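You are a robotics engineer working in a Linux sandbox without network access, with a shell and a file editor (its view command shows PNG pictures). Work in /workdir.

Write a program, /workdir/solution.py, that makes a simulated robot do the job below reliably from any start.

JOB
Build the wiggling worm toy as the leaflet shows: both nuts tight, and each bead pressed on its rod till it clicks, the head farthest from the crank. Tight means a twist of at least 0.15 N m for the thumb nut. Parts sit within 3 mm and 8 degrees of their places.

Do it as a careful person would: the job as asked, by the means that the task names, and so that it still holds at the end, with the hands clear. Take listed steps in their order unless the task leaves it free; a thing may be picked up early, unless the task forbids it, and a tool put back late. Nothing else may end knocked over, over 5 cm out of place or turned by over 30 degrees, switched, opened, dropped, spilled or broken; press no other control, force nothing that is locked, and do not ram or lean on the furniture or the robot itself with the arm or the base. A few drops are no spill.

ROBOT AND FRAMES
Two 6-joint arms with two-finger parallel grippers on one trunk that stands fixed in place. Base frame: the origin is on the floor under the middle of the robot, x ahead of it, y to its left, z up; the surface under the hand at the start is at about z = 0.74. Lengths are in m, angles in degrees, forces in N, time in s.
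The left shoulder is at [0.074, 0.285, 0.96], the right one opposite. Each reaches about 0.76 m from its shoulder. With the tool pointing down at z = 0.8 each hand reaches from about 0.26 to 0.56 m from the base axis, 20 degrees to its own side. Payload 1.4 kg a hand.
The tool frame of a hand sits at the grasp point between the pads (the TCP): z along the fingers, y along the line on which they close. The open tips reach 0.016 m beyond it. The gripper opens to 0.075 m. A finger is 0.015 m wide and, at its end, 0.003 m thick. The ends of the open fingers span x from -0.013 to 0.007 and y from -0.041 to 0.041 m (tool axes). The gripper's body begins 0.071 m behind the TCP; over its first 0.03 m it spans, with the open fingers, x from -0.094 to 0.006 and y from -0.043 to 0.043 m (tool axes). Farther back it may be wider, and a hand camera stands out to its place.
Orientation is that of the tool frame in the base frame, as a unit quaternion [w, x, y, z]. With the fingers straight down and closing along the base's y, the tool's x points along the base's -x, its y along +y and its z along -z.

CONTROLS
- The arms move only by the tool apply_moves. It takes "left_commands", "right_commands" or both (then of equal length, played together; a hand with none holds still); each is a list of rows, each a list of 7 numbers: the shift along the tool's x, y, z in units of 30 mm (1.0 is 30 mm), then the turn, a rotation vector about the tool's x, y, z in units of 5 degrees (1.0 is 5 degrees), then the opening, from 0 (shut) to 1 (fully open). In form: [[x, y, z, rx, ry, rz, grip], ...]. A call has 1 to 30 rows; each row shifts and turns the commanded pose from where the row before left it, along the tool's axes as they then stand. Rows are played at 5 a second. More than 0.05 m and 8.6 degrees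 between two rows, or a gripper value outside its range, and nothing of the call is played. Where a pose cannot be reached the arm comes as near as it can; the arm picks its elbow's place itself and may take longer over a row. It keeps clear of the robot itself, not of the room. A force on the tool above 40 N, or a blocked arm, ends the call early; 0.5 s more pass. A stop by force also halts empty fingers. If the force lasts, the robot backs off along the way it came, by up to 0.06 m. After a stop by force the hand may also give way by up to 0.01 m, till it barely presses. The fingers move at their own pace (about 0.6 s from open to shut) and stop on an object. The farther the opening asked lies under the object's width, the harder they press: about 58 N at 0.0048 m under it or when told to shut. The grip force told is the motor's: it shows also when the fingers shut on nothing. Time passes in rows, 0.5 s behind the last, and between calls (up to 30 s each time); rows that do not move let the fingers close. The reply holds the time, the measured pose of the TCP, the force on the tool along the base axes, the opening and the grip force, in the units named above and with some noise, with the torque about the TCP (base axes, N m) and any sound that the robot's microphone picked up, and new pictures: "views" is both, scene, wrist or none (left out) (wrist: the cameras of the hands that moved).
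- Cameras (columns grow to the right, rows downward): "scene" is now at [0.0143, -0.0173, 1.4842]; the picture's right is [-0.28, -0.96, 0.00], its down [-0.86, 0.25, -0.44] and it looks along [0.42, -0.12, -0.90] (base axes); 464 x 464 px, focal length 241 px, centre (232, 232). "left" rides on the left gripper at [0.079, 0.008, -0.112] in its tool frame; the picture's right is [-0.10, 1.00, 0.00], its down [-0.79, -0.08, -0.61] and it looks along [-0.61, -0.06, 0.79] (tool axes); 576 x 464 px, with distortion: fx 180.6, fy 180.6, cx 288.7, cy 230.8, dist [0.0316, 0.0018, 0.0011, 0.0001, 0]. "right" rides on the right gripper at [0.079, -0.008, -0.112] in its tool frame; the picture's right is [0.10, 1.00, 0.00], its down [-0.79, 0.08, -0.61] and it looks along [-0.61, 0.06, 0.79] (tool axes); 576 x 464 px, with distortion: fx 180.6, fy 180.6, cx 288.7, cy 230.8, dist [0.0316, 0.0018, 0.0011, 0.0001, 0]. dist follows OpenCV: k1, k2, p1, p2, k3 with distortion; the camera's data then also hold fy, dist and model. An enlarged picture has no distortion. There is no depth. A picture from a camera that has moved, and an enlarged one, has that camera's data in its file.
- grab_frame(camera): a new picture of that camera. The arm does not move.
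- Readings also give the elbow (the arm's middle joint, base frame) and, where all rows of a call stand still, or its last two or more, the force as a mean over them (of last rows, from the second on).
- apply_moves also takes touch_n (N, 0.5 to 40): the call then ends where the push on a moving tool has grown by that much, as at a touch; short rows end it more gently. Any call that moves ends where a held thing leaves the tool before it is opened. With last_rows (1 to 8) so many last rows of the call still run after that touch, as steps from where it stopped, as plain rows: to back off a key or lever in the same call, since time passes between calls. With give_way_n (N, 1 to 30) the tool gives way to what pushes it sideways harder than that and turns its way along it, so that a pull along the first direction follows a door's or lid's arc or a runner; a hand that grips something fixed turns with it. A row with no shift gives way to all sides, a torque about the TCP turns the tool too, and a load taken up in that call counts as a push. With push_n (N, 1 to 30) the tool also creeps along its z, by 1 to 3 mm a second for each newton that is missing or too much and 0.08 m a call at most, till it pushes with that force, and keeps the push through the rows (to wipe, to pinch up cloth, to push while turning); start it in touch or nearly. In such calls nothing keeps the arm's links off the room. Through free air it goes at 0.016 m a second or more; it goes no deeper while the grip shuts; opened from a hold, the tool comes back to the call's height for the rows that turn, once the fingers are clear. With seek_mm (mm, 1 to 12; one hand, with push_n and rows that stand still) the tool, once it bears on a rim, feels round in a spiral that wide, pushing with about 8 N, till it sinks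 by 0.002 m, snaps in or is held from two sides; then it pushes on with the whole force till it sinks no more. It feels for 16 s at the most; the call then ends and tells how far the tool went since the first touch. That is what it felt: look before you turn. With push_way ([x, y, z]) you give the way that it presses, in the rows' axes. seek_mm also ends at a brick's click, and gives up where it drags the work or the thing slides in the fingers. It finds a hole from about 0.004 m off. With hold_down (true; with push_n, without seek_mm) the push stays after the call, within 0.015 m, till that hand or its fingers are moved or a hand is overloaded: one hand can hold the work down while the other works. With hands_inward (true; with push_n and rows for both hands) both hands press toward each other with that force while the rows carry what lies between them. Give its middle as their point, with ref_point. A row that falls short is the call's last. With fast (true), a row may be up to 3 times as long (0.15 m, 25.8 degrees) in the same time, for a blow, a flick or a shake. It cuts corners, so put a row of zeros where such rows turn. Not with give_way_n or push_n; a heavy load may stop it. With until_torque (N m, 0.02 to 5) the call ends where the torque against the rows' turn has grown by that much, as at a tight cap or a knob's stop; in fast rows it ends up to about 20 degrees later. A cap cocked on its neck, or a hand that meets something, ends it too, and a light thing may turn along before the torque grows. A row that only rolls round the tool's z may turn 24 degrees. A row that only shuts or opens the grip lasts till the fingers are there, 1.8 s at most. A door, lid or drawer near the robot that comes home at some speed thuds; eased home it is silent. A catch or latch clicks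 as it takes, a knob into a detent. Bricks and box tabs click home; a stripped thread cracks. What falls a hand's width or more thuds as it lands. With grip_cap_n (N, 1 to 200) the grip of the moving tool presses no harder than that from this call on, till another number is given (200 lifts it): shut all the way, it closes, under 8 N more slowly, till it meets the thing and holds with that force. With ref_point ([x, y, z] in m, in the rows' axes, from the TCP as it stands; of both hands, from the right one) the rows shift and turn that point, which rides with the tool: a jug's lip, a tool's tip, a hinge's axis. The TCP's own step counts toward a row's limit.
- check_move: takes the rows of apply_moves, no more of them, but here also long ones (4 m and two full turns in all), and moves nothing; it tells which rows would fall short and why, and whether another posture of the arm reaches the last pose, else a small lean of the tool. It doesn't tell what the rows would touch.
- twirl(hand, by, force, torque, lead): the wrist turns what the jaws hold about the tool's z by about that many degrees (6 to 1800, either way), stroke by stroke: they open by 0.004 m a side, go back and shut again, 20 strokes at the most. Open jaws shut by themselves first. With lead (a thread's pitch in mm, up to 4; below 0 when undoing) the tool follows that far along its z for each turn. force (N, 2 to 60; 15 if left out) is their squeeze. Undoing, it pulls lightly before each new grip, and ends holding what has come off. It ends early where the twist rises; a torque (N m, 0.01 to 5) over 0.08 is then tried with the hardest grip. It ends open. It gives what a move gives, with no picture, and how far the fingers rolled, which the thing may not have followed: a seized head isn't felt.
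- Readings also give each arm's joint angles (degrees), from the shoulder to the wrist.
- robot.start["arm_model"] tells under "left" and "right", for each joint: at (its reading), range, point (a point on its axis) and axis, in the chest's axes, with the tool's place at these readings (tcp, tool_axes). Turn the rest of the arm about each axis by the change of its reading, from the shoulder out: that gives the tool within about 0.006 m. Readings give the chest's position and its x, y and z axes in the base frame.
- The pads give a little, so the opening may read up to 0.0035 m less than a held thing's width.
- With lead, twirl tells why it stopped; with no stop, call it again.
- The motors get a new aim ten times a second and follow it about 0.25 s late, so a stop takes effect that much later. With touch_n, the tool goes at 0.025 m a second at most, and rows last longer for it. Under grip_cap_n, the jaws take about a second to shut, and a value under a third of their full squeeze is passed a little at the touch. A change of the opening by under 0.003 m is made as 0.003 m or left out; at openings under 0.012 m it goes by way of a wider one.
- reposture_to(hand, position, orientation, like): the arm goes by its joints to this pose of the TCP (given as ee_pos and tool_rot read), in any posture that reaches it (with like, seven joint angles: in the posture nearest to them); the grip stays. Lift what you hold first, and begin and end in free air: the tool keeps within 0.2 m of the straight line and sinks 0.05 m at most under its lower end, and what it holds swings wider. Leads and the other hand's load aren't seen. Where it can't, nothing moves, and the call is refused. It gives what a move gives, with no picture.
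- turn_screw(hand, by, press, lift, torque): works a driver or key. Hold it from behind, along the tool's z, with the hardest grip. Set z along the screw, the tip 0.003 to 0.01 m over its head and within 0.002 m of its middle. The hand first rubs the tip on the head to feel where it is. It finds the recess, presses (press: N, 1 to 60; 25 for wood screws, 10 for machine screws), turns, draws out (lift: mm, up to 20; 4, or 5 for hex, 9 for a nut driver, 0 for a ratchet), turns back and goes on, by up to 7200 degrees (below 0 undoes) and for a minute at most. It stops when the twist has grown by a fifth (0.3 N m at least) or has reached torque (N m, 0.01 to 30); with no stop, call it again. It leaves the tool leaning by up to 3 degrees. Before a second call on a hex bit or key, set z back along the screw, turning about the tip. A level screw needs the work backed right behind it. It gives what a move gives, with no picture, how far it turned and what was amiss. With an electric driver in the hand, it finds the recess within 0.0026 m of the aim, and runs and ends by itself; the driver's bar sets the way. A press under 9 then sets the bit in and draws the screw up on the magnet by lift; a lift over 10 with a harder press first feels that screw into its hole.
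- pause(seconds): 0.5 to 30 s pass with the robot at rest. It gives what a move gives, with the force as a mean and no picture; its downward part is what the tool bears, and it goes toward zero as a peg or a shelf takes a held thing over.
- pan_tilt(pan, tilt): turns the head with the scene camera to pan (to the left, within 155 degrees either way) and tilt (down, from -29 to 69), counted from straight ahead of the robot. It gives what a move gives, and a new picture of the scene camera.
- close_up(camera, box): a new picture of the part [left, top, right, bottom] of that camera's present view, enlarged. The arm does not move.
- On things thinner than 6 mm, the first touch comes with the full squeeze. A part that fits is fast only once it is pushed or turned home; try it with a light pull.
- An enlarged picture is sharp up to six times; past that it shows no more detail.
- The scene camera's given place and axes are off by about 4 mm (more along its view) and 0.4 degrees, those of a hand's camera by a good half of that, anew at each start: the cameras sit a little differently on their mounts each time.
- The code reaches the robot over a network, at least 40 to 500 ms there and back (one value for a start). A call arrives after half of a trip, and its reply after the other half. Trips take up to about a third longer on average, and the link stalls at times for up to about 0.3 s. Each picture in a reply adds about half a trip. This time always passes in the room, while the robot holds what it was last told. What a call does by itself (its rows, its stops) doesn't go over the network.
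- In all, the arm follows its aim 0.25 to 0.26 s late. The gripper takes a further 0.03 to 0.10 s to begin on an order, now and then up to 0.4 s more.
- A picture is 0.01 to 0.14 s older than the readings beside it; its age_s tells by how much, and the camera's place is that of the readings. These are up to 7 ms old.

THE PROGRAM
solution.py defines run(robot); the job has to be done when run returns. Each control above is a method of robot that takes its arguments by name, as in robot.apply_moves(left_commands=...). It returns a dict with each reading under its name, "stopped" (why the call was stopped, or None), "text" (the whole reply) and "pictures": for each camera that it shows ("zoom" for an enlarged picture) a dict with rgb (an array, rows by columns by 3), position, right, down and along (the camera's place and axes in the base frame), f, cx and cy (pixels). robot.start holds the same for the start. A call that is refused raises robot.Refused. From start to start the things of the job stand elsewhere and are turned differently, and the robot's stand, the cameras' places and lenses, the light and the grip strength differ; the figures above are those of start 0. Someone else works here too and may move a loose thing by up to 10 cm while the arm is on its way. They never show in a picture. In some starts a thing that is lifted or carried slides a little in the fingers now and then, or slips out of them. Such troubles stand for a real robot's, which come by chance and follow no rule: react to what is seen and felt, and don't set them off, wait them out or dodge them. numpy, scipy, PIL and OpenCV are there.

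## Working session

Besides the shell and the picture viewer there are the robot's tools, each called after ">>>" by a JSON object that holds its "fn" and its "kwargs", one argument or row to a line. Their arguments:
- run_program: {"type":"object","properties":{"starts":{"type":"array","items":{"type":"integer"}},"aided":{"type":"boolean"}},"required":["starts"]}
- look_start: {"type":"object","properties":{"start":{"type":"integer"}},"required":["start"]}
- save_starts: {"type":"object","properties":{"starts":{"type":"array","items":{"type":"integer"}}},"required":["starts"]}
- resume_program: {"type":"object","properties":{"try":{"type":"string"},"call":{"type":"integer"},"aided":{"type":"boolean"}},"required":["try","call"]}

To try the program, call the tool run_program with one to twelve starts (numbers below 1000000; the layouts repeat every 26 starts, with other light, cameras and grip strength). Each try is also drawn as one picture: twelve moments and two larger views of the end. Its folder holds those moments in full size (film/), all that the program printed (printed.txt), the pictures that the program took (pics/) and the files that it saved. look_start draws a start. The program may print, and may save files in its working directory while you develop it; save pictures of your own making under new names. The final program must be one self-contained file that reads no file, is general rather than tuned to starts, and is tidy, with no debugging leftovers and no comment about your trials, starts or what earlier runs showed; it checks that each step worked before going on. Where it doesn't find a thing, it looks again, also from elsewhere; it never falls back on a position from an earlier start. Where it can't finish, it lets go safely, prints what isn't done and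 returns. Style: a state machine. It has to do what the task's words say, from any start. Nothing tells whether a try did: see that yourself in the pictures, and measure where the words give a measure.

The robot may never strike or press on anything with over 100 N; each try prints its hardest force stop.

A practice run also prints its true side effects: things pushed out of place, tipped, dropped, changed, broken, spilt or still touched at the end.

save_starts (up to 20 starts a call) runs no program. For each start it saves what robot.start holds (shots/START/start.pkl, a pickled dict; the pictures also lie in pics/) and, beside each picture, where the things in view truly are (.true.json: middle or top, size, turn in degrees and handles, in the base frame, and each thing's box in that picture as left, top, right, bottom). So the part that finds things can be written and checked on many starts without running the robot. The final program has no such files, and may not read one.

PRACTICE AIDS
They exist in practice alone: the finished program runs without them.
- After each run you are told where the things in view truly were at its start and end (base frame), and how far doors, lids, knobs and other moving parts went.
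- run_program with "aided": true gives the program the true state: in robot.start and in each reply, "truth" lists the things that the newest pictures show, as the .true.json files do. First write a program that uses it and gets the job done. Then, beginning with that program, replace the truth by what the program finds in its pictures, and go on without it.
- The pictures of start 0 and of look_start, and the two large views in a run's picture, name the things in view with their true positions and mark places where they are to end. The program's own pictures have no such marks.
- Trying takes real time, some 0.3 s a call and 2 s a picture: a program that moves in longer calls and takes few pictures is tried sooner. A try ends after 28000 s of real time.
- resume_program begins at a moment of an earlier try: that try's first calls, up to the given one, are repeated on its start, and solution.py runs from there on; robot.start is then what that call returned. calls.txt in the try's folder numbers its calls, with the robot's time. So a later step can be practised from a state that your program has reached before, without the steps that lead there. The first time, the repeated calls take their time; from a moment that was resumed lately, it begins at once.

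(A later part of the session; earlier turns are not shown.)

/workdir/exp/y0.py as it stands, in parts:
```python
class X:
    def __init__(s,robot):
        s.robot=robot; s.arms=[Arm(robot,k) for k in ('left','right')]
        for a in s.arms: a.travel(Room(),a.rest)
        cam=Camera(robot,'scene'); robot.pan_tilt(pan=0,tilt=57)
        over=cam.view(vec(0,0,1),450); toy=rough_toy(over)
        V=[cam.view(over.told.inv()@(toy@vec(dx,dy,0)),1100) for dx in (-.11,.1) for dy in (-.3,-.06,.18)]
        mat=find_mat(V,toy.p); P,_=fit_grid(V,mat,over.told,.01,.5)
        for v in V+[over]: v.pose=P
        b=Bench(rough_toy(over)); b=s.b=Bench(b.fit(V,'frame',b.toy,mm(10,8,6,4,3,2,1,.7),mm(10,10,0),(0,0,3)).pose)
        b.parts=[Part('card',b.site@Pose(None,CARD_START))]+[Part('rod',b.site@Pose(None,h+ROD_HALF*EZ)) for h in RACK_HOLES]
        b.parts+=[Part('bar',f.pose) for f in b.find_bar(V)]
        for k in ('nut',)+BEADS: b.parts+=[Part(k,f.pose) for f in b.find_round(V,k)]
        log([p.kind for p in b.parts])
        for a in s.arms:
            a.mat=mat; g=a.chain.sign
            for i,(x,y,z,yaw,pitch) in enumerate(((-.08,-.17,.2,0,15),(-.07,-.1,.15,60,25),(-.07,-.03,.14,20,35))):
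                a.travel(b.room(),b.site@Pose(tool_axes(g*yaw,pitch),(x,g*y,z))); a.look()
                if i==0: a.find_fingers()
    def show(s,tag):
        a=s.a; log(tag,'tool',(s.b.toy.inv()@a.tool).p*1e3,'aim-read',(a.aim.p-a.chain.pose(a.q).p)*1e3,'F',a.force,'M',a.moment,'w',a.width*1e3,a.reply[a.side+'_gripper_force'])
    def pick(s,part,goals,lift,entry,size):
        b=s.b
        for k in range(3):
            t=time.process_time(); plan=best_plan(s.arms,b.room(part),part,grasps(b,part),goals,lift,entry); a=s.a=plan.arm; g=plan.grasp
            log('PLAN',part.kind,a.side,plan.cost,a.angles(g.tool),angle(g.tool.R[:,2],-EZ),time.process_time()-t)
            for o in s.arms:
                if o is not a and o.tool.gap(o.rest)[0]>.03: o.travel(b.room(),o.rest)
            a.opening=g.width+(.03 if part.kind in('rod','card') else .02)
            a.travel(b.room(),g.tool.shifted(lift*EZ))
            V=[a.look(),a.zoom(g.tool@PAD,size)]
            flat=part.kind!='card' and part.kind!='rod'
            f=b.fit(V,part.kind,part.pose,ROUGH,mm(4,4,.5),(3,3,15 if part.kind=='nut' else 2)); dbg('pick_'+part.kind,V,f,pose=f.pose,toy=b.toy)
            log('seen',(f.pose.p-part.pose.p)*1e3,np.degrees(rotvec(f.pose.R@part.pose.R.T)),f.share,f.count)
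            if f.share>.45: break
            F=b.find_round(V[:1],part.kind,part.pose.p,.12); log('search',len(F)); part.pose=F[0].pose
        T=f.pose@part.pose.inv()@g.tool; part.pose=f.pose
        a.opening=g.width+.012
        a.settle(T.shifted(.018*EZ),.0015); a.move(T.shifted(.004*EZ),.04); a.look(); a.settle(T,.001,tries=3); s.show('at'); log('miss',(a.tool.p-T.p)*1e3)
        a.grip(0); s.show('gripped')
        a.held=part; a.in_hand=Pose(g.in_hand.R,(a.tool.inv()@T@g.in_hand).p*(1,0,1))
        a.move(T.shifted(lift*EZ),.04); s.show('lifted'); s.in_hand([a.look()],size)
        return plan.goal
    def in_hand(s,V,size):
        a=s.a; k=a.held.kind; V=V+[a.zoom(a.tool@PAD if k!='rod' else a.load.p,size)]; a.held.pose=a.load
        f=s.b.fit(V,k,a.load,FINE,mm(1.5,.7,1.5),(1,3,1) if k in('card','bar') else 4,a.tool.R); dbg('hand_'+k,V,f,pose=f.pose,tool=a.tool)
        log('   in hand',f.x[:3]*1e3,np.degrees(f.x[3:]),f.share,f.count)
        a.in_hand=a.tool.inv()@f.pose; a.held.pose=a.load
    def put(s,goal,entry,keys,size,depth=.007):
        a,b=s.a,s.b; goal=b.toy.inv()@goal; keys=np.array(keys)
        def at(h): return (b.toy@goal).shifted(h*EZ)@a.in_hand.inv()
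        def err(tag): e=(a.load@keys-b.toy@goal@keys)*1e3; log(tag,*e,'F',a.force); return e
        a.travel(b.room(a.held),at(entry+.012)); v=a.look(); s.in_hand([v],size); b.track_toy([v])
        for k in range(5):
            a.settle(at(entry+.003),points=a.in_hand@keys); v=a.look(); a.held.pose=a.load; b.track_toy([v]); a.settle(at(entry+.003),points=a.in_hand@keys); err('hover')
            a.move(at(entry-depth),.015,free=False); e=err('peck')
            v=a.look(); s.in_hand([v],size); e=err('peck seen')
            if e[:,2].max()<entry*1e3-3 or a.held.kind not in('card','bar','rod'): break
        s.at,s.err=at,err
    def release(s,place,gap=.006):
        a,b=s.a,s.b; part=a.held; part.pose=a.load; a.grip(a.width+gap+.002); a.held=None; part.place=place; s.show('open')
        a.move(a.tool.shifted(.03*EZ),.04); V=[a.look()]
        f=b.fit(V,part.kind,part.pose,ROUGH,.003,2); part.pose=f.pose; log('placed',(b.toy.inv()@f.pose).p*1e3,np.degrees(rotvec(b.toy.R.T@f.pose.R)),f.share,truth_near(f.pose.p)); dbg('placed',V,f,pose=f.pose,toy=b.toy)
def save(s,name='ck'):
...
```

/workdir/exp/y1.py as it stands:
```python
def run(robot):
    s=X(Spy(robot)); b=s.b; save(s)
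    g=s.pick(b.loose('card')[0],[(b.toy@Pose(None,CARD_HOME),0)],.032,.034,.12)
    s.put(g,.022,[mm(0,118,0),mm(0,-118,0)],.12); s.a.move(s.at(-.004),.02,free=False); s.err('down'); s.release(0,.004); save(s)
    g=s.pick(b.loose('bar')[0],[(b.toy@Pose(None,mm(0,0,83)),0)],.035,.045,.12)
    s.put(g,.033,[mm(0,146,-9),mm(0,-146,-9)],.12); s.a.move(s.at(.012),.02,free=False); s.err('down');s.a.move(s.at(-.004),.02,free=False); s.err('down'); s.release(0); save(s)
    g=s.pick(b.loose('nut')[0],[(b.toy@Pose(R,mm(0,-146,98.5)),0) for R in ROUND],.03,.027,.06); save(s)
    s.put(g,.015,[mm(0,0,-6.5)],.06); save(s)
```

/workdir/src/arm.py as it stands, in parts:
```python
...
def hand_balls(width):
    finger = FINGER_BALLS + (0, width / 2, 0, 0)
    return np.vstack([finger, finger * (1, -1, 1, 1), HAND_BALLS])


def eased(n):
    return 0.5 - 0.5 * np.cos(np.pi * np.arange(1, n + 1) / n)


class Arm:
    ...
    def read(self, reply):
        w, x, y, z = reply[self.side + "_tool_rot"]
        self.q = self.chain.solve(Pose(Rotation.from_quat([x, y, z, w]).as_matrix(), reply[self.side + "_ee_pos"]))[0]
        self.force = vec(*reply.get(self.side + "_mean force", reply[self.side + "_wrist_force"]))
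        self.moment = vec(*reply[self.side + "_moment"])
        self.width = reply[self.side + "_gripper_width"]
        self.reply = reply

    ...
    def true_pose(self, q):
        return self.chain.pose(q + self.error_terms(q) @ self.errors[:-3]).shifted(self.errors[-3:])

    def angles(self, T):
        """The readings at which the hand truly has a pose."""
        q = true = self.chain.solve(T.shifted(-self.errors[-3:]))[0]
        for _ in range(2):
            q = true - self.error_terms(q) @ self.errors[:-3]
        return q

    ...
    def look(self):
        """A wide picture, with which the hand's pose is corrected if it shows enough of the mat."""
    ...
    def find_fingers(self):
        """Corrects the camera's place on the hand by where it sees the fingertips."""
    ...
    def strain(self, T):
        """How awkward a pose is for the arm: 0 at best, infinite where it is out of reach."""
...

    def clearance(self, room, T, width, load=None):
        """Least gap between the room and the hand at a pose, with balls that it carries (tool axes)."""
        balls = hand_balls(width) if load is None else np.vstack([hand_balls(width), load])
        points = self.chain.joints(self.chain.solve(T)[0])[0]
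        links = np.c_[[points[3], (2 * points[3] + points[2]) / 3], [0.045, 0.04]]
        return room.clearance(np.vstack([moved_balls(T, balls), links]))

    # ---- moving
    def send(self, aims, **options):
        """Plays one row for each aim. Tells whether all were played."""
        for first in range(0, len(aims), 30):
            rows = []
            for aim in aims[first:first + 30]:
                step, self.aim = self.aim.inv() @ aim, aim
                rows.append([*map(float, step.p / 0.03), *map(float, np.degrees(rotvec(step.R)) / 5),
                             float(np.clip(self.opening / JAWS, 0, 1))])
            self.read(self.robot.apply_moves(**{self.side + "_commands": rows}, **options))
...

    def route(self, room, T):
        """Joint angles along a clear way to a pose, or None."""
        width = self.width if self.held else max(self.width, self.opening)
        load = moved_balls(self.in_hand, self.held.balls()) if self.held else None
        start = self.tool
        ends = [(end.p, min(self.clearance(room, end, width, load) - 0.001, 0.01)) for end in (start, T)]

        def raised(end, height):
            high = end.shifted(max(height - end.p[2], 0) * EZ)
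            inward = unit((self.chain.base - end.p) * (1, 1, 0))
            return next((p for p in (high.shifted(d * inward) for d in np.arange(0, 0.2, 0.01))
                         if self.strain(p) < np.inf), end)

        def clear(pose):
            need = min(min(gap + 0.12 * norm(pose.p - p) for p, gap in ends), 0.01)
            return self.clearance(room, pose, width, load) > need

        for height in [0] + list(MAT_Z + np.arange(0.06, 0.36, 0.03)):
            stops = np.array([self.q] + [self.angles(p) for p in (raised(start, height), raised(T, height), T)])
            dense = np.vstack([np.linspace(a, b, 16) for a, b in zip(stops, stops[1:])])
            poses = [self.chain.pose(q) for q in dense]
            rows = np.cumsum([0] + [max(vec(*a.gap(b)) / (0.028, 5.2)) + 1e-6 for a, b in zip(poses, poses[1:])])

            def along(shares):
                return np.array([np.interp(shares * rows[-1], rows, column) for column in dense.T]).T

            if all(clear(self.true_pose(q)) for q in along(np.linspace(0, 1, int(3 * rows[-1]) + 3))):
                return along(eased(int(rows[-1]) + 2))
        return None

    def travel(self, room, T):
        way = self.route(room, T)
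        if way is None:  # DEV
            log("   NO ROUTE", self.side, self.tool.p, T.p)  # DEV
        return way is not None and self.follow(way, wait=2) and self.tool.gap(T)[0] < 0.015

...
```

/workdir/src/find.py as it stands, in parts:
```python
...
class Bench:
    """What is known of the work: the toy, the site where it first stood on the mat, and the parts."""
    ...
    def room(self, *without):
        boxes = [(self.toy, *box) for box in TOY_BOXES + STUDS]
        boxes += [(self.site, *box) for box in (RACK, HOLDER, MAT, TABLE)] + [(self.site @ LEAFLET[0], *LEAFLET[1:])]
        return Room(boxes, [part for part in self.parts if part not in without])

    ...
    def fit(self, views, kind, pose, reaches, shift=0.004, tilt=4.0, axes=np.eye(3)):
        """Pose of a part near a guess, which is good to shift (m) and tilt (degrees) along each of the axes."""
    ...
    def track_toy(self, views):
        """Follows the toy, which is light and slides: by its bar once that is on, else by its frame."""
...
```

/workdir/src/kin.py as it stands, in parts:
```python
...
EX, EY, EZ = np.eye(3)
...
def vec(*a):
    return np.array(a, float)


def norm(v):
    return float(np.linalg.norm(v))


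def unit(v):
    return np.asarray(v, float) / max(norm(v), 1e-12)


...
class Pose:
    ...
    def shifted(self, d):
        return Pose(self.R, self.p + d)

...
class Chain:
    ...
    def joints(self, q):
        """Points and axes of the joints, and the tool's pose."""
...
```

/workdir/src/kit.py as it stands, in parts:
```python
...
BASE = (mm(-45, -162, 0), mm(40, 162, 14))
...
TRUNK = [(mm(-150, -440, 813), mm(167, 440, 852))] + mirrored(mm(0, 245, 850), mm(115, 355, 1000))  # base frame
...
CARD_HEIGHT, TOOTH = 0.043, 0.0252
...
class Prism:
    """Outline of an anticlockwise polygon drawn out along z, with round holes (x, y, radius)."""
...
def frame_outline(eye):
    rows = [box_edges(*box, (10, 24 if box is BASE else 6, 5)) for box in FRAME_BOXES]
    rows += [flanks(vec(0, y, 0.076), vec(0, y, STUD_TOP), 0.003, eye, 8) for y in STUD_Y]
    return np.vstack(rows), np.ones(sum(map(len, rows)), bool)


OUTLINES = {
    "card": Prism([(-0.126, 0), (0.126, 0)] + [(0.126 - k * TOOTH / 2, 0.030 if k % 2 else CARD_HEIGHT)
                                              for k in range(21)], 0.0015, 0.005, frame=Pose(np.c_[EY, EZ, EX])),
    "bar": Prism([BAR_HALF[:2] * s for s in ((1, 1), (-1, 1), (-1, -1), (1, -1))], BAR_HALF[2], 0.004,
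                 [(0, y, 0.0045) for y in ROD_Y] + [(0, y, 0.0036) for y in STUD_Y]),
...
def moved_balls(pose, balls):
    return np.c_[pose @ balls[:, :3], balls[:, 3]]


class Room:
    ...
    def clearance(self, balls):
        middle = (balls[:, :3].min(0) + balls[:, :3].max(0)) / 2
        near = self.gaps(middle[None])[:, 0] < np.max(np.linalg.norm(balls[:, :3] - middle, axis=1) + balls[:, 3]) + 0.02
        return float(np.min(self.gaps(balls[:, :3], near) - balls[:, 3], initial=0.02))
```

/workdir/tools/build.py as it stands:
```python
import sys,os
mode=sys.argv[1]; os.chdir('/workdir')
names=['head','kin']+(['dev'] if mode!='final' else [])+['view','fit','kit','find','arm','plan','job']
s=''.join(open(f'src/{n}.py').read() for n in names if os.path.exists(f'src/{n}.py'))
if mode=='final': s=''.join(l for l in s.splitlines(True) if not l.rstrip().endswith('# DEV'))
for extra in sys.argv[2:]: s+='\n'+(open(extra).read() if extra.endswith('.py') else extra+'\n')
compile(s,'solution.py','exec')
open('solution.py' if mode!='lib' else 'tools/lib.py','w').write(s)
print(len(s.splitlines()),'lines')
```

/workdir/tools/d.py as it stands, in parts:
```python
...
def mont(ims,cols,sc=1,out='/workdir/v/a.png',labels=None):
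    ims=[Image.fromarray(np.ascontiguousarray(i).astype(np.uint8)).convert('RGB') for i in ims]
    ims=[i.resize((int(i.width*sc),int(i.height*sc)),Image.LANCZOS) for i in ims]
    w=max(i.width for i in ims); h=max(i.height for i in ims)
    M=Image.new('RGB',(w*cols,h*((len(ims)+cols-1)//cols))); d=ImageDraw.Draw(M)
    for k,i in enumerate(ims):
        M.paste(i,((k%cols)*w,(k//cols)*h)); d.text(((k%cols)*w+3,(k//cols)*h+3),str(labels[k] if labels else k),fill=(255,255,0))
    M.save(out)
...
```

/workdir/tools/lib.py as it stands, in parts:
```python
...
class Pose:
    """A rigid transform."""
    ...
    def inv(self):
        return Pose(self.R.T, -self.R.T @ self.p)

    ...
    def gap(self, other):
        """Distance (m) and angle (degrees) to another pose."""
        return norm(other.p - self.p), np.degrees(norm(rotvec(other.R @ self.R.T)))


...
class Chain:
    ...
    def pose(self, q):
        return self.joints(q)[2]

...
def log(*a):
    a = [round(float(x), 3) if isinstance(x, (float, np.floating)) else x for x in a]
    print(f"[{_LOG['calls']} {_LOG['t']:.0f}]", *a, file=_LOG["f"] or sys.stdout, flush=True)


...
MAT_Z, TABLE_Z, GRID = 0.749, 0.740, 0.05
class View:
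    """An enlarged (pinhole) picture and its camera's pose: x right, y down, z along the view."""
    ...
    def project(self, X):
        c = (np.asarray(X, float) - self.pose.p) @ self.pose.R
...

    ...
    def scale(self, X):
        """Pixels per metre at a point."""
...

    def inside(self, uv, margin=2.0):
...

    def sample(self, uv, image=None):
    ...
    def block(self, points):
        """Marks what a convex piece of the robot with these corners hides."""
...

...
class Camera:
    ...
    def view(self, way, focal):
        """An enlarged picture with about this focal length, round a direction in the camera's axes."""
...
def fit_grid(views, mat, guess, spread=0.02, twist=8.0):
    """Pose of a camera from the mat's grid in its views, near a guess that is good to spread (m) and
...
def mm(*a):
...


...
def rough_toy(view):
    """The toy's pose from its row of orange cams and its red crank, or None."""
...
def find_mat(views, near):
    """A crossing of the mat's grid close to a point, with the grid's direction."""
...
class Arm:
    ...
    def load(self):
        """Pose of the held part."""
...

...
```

View /workdir/runs/012_start15/film.png

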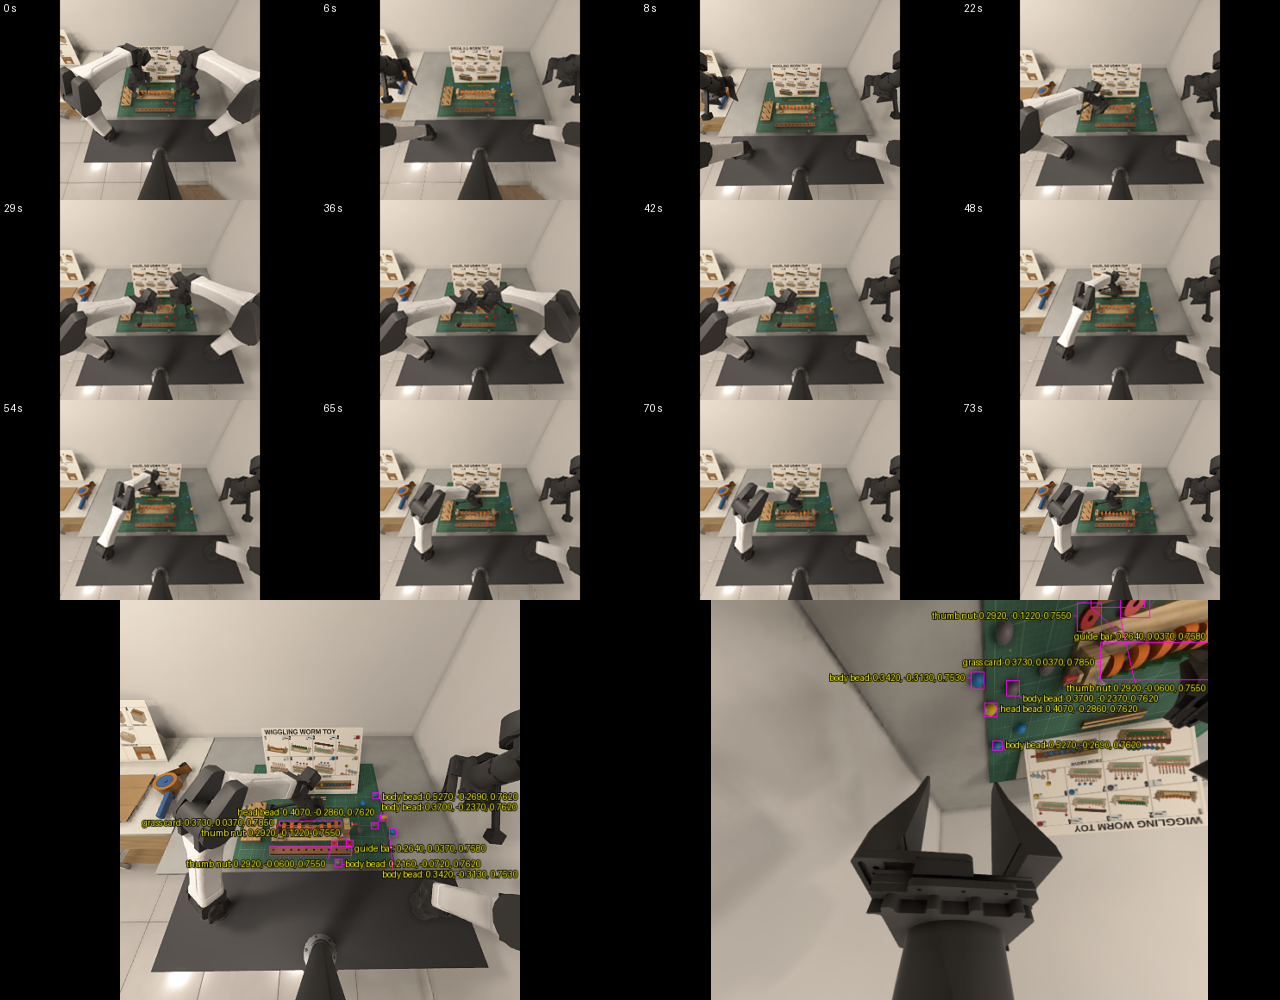

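```bash
cd /workdir && python3 tools/show.py 012_start15 0034 0042 c=2 s=1.1
```

```text
4
```

View /workdir/v/a.png

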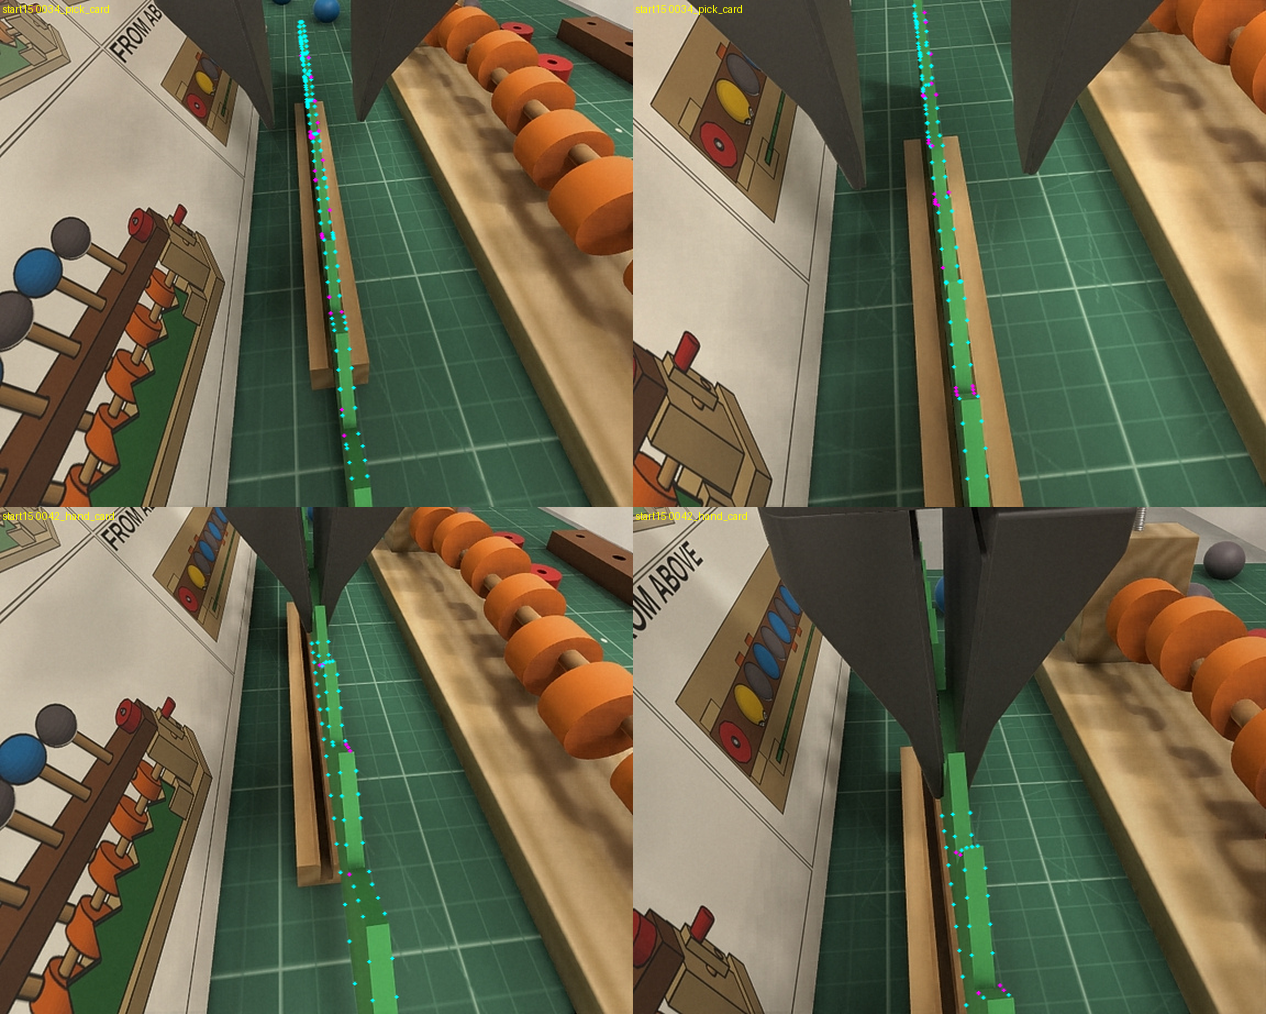

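```bash
cd /workdir && python3 tools/build.py lib; cd tools; cat > t14.py <<'EOF'
from d import *
from lib import *
S=[]
for s in [0,1,4,6,7,8,9,11,13,17,18,20]:
    D=load(f'007_start{s}')
    over=View(D[3]); V=[View(p) for p in D if p['tag']=='tile']
    toy=rough_toy(over); mat=find_mat(V,toy.p); P,_=fit_grid(V,mat,over.told,.01,.5)
    for v in V+[over]: v.pose=P
    b=Bench(rough_toy(over)); f=b.fit(V,'frame',b.toy,mm(10,8,6,4,3,2,1,.7),mm(10,10,0),(0,0,3)); 
    print(s,(mat.inv()@f.pose).p*1e3,P.gap(over.told),end='; ')
    S.append((s,(P.R,P.p),(f.pose.R,f.pose.p)))
pickle.dump(S,open('sites.pkl','wb'))
ims=[]
y,z=np.meshgrid(np.arange(135,-135,-.2),np.arange(55,-5,-.2))
for s,P,T in S:
    if s not in (6,9,13): continue
    D=load(f'007_start{s}'); acc=0;n=0
    for p in D:
        if p['tag']=='tile':
            v=View(p); v.pose=Pose(*P); uv=v.project(Pose(*T)@(np.stack([0*y+98.5,y,z],-1)/1e3)); w=v.inside(uv)[...,None]; acc=acc+w*v.sample(uv,v.rgb.astype(float)); n=n+w
    im=np.clip(acc/np.maximum(n,1)*1.5,0,255); im[25::50,::5]=255; im[::5,25::50]=255; ims.append(im)
mont(ims,1)
EOF
python3 t14.py
```

```text
1229 lines
0 [-14.72  12.49   0.  ] (0.0067792480334857245, 0.4055292934467998); 1 [-14.86  12.57   0.  ] (0.0047517224644519, 0.13971013503388055); 4 [-14.79  12.45   0.  ] (0.015769706746452485, 0.8166023548030213); 6 [-14.83  12.6    0.  ] (0.0015530506552325107, 0.05385883124205636); 7 [-14.77  12.52   0.  ] (0.0073911170617994475, 0.17527814225104535); 8 [-14.76  12.48   0.  ] (0.005209653293792951, 0.3108864330116711); 9 [-14.83  12.55   0.  ] (0.009053159765195976, 0.3215801686859845); 11 [-14.75  12.49   0.  ] (0.0038146092441883536, 0.27521566270390685); 13 [-14.75  12.46   0.  ] (0.00811252968667442, 0.19214498297641547); 17 [-14.79  12.51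   0.  ] (0.006426780477602869, 0.37077719654480307); 18 [-14.79  12.5    0.  ] (0.004677897962774268, 0.21235540309065432); 20 [-14.77  12.48   0.  ] (0.006469181105766458, 0.3473780781782423); 
```

View /workdir/v/a.png

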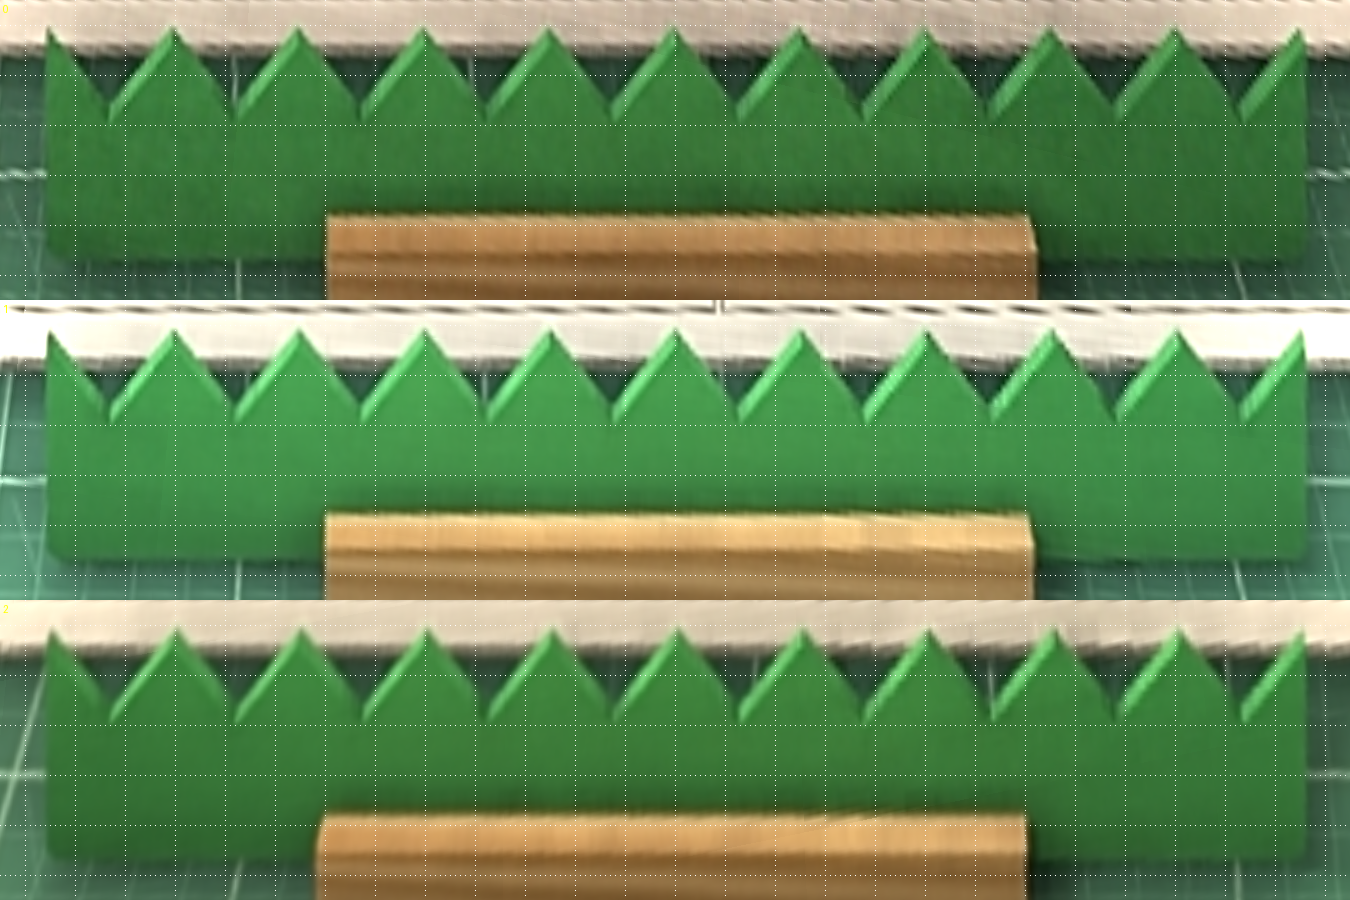

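```bash
cd /workdir && python3 - <<'EOF'
s=open('src/kit.py').read()
old=s[s.index('    "card": Prism('):s.index('    "bar": Prism(')]
s=s.replace(old,'''    "card": Prism([(-0.126, 0.004), (-0.122, 0), (0.122, 0), (0.126, 0.004)]
                  + [(0.126 - k * TOOTH / 2, 0.028 if k % 2 else CARD_HEIGHT) for k in range(21)],
                  0.0015, 0.005, frame=Pose(np.c_[EY, EZ, EX])),
''')
s=s.replace("(10, 24 if box is BASE else 6, 5)","(10, 50 if box is BASE else 6, 5)")
open('src/kit.py','w').write(s)
s=open('src/arm.py').read()
old=s[s.index("    def route(self"):s.index("    def travel(self")]
new='''    def route(self, room, T):
        """Joint angles along a clear way to a pose, or None: straight, or by two raised poses on the way."""
        width = self.width if self.held else max(self.width, self.opening)
        load = moved_balls(self.in_hand, self.held.balls()) if self.held else None
        ends = [(end.p, self.clearance(room, end, width, load) - 0.0015) for end in (self.tool, T)]
        last = self.angles(T)

        def raised(share, height):
            low = self.true_pose(self.q + share * (last - self.q))
            high, inward = low.shifted(max(height - low.p[2], 0) * EZ), unit((self.chain.base - low.p) * (1, 1, 0))
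            near = (high.shifted(d * inward) for d in np.arange(0, 0.2, 0.005))
            return self.angles(next((pose for pose in near if self.strain(pose) < np.inf), low))

        def clear(pose):
            need = min(min(gap + 0.1 * norm(pose.p - p) for p, gap in ends), 0.009)
            return self.clearance(room, pose, width, load) > need

        lowest = min(p[2] for p, _ in ends)
        for rise, shares in itertools.product(np.arange(0, 0.3, 0.025), ((0, 1), (0.25, 1), (0, 0.75), (0.25, 0.75))):
            stops = np.array([self.q] + [raised(share, lowest + rise) for share in shares] + [last])
            dense = np.vstack([np.linspace(a, b, 10) for a, b in zip(stops, stops[1:])])
            poses = [self.chain.pose(q) for q in dense]
            rows = np.cumsum([0] + [max(vec(*a.gap(b)) / (0.024, 5.2)) + 1e-6 for a, b in zip(poses, poses[1:])])

            def along(parts):
                return np.array([np.interp(parts * rows[-1], rows, column) for column in dense.T]).T

            if all(clear(self.true_pose(q)) for q in along(np.linspace(0, 1, int(3 * rows[-1]) + 3))):
                return along(eased(int(rows[-1]) + 3))
        return None

'''
s=s.replace(old,new)
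s=s.replace('''    # ---- moving
''','''    def bulk(self):
        """Balls that fill the arm as it stands."""
        points = self.chain.joints(self.q)[0]
        links = np.vstack([np.linspace(a, b, 8) for a, b in zip(points[1:4], points[2:5])])
        return np.vstack([moved_balls(self.tool, hand_balls(self.width)), np.c_[links, np.full(len(links), 0.045)]])

    # ---- moving
''')
s+='''

class Head:
    """The scene camera. Its pose is corrected by the mat's grid."""

    def __init__(self, robot, arms):
        self.robot, self.arms, self.camera, self.pose = robot, arms, Camera(robot, "scene"), None

    def turn(self, pan, tilt):
        self.pose = View(self.robot.pan_tilt(pan=float(pan), tilt=float(tilt))["pictures"]["scene"]).told

    def zoom(self, point, size):
        way = self.pose.inv() @ point
        return self.place(self.camera.view(way, self.camera.first.h * way[2] / size))

    def place(self, view):
        """Gives a view the camera's pose and marks what the robot hides in it."""
        view.pose = self.pose
        view.blocked[:] = 0
        view.block([(x, y, TRUNK[0][1][2]) for x in (0, TRUNK[0][1][0]) for y in (-0.44, 0.44)])
        balls = np.vstack([arm.bulk() for arm in self.arms])
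        balls = balls[(self.pose.inv() @ balls[:, :3])[:, 2] > 0.1]
        for (u, v), r in zip(view.project(balls[:, :3]), view.scale(balls[:, :3]) * (balls[:, 3] + 0.003)):
            cv2.circle(view.blocked, (int(u), int(v)), int(r), 1.0, -1)
        return view
'''
open('src/arm.py','w').write(s)
s=open('exp/y0.py').read()
old=s[s.index("        cam=Camera("):s.index("        b=Bench(rough")]
s=s.replace(old,'''        h=s.h=Head(robot,s.arms); h.turn(0,57)
        over=h.zoom(vec(.48,0,MAT_Z),.9); toy=rough_toy(over)
        V=[h.zoom(toy@vec(dx,dy,0),.36) for dx in (-.11,.1) for dy in (-.3,-.06,.18)]
        mat=find_mat(V,toy.p); P,_=fit_grid(V,mat,h.pose,.01,.5)
        d=h.pose.p-P.p; d=(d-.8*P.R[:,2]*d[2]/P.R[2,2])*(1,1,0); mat=mat.shifted(d); h.pose=P.shifted(d)
        for v in V+[over]: h.place(v)
''')
s=s.replace("        log([p.kind for p in b.parts])","        log(b.site.p*1e3,len(b.parts))")
s=s.replace("                if i==0: a.find_fingers()\n","                if i==0: a.find_fingers()\n            a.travel(b.room(),a.rest)\n")
s=s.replace("a.travel(b.room(a.held),at(entry+.012)); v=a.look(); s.in_hand([v],size); b.track_toy([v])","assert a.travel(b.room(a.held),at(entry+.012)); V=s.views(); a.held.pose=a.load; b.track_toy(V); s.in_hand(V,size)")
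s=s.replace("v=a.look(); a.held.pose=a.load; b.track_toy([v]); a.settle","a.look(); a.settle")
s=s.replace("v=a.look(); s.in_hand([v],size); e=err('peck seen')","V=s.views(); s.in_hand(V,size); b.track_toy(V); e=err('peck seen')")
s=s.replace("    def in_hand(s,V,size):","    def views(s): return [s.a.look(),s.h.zoom(s.b.toy@mm(0,0,60),.35)]\n    def in_hand(s,V,size):")
s=s.replace("V=[a.look()]\n","V=s.views(); b.track_toy(V)\n")
s=s.replace("        def at(h): return (b.toy@goal).shifted(h*EZ)@a.in_hand.inv()\n","").replace("        def err(tag): e=(a.load@keys-b.toy@goal@keys)*1e3; log(tag,*e,'F',a.force); return e\n","        s.goal,s.keys=goal,keys; at,err=s.at,s.err\n").replace("        s.at,s.err=at,err\n","    def at(s,h): return (s.b.toy@s.goal).shifted(h*EZ)@s.a.in_hand.inv()\n    def err(s,tag): e=(s.a.load@s.keys-s.b.toy@s.goal@s.keys)*1e3; log(tag,*e,'F',s.a.force); return e\n")
s=s.replace("a.travel(b.room(),g.tool","assert a.travel(b.room(),g.tool")
open('exp/y0.py','w').write(s)
EOF
cat > tools/lg <<'EOF'
#!/bin/bash
# lg run [grep -v pattern]
grep -vE "${2:- look }" /workdir/runs/$1/log.txt | sed 's/  */ /g; s/\[ /[/g; s/ \]/]/g' | cut -c1-${3:-220}
EOF
chmod +x tools/lg; python3 tools/build.py dev exp/y0.py exp/y1.py
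```

```text
1349 lines
```

>>> {"fn": "run_program", "kwargs": {
  "starts": [15],
  "aided": true
}}

```text
start 15: the program ran to its end; ended at 178 s after 160 calls; force stops 0; side effects: wig nut0 is still touched; picture: runs/013_start15/film.png
truly, at the start (base frame, m): guide bar middle [0.265, 0.037, 0.758], turned -90.0 degrees; grass card middle [0.51, 0.037, 0.773], turned -90.0 degrees; push rod middle [0.32, 0.304, 0.791], turned -90.0 degrees; push rod middle [0.37, 0.304, 0.791], turned -90.0 degrees; push rod middle [0.42, 0.304, 0.791], turned -90.0 degrees; push rod middle [0.47, 0.304, 0.791], turned -90.0 degrees; push rod middle [0.32, 0.256, 0.791], turned -90.0 degrees; push rod middle [0.37, 0.256, 0.791], turned -90.0 degrees; push rod middle [0.42, 0.256, 0.791], turned -90.0 degrees; push rod middle [0.47, 0.256, 0.791], turned -90.0 degrees; thumb nut middle [0.321, -0.122, 0.755], turned -49.0 degrees; thumb nut middle [0.331, -0.06, 0.755], turned -43.0 degrees; head bead middle [0.407, -0.286, 0.762], turned 0.0 degrees; body bead middle [0.216, -0.072, 0.762], turned 99.0 degrees; body bead middle [0.527, -0.269, 0.762], turned -2.0 degrees; body bead middle [0.37, -0.237, 0.762], turned 35.0 degrees
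truly, at the end (base frame, m): guide bar middle [0.409, 0.037, 0.832], turned -90.0 degrees; grass card middle [0.378, 0.037, 0.784], turned -90.0 degrees; push rod middle [0.32, 0.304, 0.791], turned -90.0 degrees; push rod middle [0.37, 0.304, 0.791], turned -90.0 degrees; push rod middle [0.42, 0.304, 0.791], turned -90.0 degrees; push rod middle [0.47, 0.304, 0.791], turned -90.0 degrees; push rod middle [0.32, 0.256, 0.791], turned -90.0 degrees; push rod middle [0.37, 0.256, 0.791], turned -90.0 degrees; push rod middle [0.42, 0.256, 0.791], turned -90.0 degrees; push rod middle [0.47, 0.256, 0.791], turned -90.0 degrees; thumb nut middle [0.41, -0.109, 0.855], turned -75.0 degrees; thumb nut middle [0.331, -0.06, 0.755], turned -43.0 degrees; head bead middle [0.407, -0.286, 0.762], turned 0.0 degrees; body bead middle [0.216, -0.072, 0.762], turned 99.0 degrees; body bead middle [0.527, -0.269, 0.762], turned -2.0 degrees; body bead middle [0.37, -0.237, 0.762], turned 35.0 degrees
```

```bash
cd /workdir && tools/lg 013_start15
```

```text
[10 9] [405.99 41.12 749.] 20
[16 19] fingers left [1.81 1.27 -1.22] 0.73
[27 39] fingers right [-0.19 1.92 0.32] 0.681
[32 52] CHECKPOINT 32
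[32 52] PLAN card left 1.351 [27.43 58.59 60.4 48.28 68.26 -63.72] 22.0 0.299
[35 58] seen [-1.3 -0.1 0.05] [0.05 2.13 -0.06] 0.671 216
[42 66] at tool [99.67 3.6 39.08] aim-read [0.98 -0.03 1.86] F [-2. 1.9 -1.4] M [0.02 -0.03 0.] w 15.4 0.0
[42 66] miss [-0.33 0.18 1.24]
[43 67] gripped tool [100.68 3.07 40.03] aim-read [-0.02 0.47 0.86] F [1.05 -0.64 -0.11] M [-0.02 -0.01 0.] w 2.4 51.1
[44 69] lifted tool [100.26 3.54 68.53] aim-read [0.9 -0.13 3.73] F [-8.5 3.8 -1.2] M [-0.04 -0.07 0.03] w 2.4 51.0
[46 69] in hand [0.5 0.18 -1.01] [-0.12 1.19 0.1] 0.869 93
[49 73] toy frame [0.04 -0.08] -0.053 0.841 355
[50 73] in hand [-1.47 -0.12 0.18] [0.11 -0.97 -0.07] 0.856 249
[55 78] hover [-0.1 0.27 24.86] [-0.13 0.27 24.31] F [3.2 -2.1 -1.3]
[56 80] peck [1.14 0.25 20.07] [0.65 0.25 19.87] F [-0.3 0.2 1.]
[59 80] in hand [-0.07 0.01 -0.03] [-0.05 -0.09 0.] 0.83 239
[59 80] toy frame [0.06 -0.02] -0.01 0.882 335
[59 80] peck seen [0.69 -0.54 20.56] [0.28 -0.54 21.31] F [-0.3 0.2 1.]
[62 82] hover [0.49 -0.41 24.55] [0.22 -0.42 24.71] F [2. -1.4 -1.7]
[63 84] peck [2.52 -1.02 21.54] [2.45 -1.02 23.18] F [-0.3 -0.4 2.5]
[66 84] in hand [0.02 -0.05 0.05] [0.06 0.09 -0.02] 0.842 245
[66 84] toy frame [-0. 0.01] -0.006 0.885 340
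[66 84] peck seen [2.04 -2.19 21.87] [1.65 -2.19 23.86] F [-0.3 -0.4 2.5]
[73 92] hover [-0.47 0.17 25.61] [-0.5 0.17 25.73] F [-1.4 0.9 -0.9]
[74 93] peck [-0.24 -1.58 17.5] [0.29 -1.57 19.37] F [-2.5 1.9 2.5]
[77 93] in hand [0.16 0.02 0.12] [0.01 0.01 0.12] 0.809 229
[77 93] toy frame [-0. -0.05] 0.001 0.886 335
[77 93] peck seen [0.44 -1.12 17.41] [0.64 -1.1 20.39] F [-2.5 1.9 2.5]
[80 96] hover [-0.25 0.49 23.66] [-0.05 0.49 23.88] F [1.4 0. -0.4]
[81 98] peck [2.22 -0.99 21.35] [3.07 -0.98 22.33] F [0.8 0.2 2.4]
[84 98] in hand [-0.04 -0.02 -0.16] [-0.01 0.09 -0.1] 0.828 240
[84 98] toy frame [0. 0.03] -0.006 0.881 340
[84 98] peck seen [1.94 -1.56 21.95] [2.88 -1.55 23.14] F [0.8 0.2 2.4]
[91 105] hover [0.2 0.34 24.91] [0.64 0.34 25.05] F [-1.4 1.4 0.8]
[92 106] peck [0.84 -0.82 18.21] [1.21 -0.81 20.1] F [0.4 0.9 1.9]
[95 106] in hand [-0.13 0.26 -0.57] [-0.31 -0.28 0.2] 0.801 229
[95 106] toy frame [0.03 -0.06] -0.0 0.899 340
[95 106] peck seen [0.6 -1.54 18.03] [0.41 -1.51 21.77] F [0.4 0.9 1.9]
[96 109] down [-1.04 -1.24 7.92] [-0.51 -1.2 12.14] F [-3.5 3.6 7.3]
[97 110] open tool [-31.41 2.06 50.47] aim-read [-2.17 1.82 -7.87] F [-0.15 1.1 2.67] M [0.02 0.05 -0.02] w 8.6 0.1
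[100 112] toy frame [0.01 -0.04] 0.024 0.89 348
[100 112] placed [-34.2 -0.63 18.35] [-0.36 3.91 -0.15] 0.536 ('grass card', array([6.07, -3.03, 16.65]), {'yaw': -90.0, 'tilt': 0})
[100 112] CHECKPOINT 100
[100 112] PLAN bar right 0.992 [59.31 35.23 107.56 21.71 83.13 -26.11] 16.02 0.151
[104 125] seen [0.58 -0.71 -0.06] [0.65 0.12 0.35] 0.569 178
[110 131] at tool [-144.36 -2.4 19.42] aim-read [-0.16 -0.41 -1.45] F [-0.3 0.5 1.1] M [0.01 0.02 0.] w 44.0 0.2
[110 131] miss [0.62 0.69 -0.06]
[111 132] gripped tool [-144.66 -2.39 19.33] aim-read [0.14 -0.41 -1.35] F [0.16 1.31 0.84] M [-0.08 0.02 -0.02] w 31.3 50.9
[112 134] lifted tool [-147.2 -5.41 51.86] aim-read [0.78 1.1 2.54] F [-0.9 -1. -2.3] M [0.07 0.01 0.01] w 31.3 50.9
[114 134] in hand [0.94 -0.01 0.88] [0.46 0.34 0.32] 0.493 135
[117 138] toy frame [0.02 0.03] 0.042 0.89 340
[118 138] in hand [0.27 0.13 0.85] [-0.32 -0.05 0.12] 0.664 303
[126 146] hover [-0.16 -0.12 34.65] [-0.44 -0.13 34.79] F [1.7 1.5 0.6]
[127 148] peck [1.13 -0.76 29.06] [0.6 -0.76 27.62] F [3.7 5. 0.7]
[130 148] in hand [-0.12 -0.21 -0.88] [-0.01 -0.03 0.] 0.635 296
[130 148] toy frame [-0.01 -0.03] 0.009 0.891 277
[130 148] peck seen [-0.31 -0.2 29.32] [-0.26 -0.19 27.62] F [3.7 5. 0.7]
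[131 150] down [0.28 0.66 15.39] [-0.01 0.67 13.71] F [-0.4 0. 0.6]
[132 152] down [0.61 -0.38 0.48] [-0.24 -0.39 -0.66] F [1.1 1. 1.2]
[133 153] open tool [-0.71 -2.23 89.97] aim-read [-0.04 0.56 -3.89] F [-1.25 -0.72 0.58] M [-0.05 -0.01 -0.01] w 39.4 0.0
[136 155] toy bar [-0.56 0.11] 0.275 0.654 278
[136 155] placed [-0.14 0.17 83.53] [0.1 -0.51 -0.17] 0.643 ('guide bar', array([3.56, -4.2 , -0.53]), {'yaw': -90.0, 'tilt': 0})
[136 155] CHECKPOINT 136
[136 155] PLAN nut right 1.694 [34.22 19.55 136.28 1.82 84.32 -16.79] 22.086 0.824
[139 160] seen [0. -1.52 -0.66] [1.5 0.92 1.07] 0.707 106
[145 166] at tool [-91.35 -162.46 18.62] aim-read [-1.33 -1.47 -0.86] F [-0.5 0.3 0.] M [0.04 0. -0.02] w 37.3 0.1
[145 166] miss [0.59 0.42 -0.05]
[146 167] gripped tool [-92.34 -162.25 18.53] aim-read [-0.33 -1.67 -0.76] F [0.57 0.23 0.42] M [-0.04 0.04 -0.02] w 24.3 50.7
[147 169] lifted tool [-92.6 -163.93 48.05] aim-read [2.18 0.28 2.22] F [-0.5 -0.6 -3.] M [0.06 -0.04 -0.01] w 24.3 51.0
[149 169] in hand [-0.92 0.11 2.31] [-0.09 0.73 0.23] 0.846 88
[149 169] CHECKPOINT 149
[152 173] toy bar [-0.08 -0.14] -0.003 0.669 409
[153 173] in hand [-0.06 -0. 0.19] [0.03 0.33 -0.11] 0.861 99
[156 176] hover [-0.33 -0.02 18.07] F [-0.4 0.4 -0.3]
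[157 177] peck [0.22 0.12 6.84] F [0. 0.9 0.5]
[160 177] in hand [0.36 -0.06 -0.42] [-0.09 0.32 -0.09] 0.922 107
[160 177] toy bar [0.03 0.01] 0.004 0.678 358
[160 177] peck seen [-0.33 -0.19 7.38] F [0. 0.9 0.5]
[160 177] CHECKPOINT 160
```

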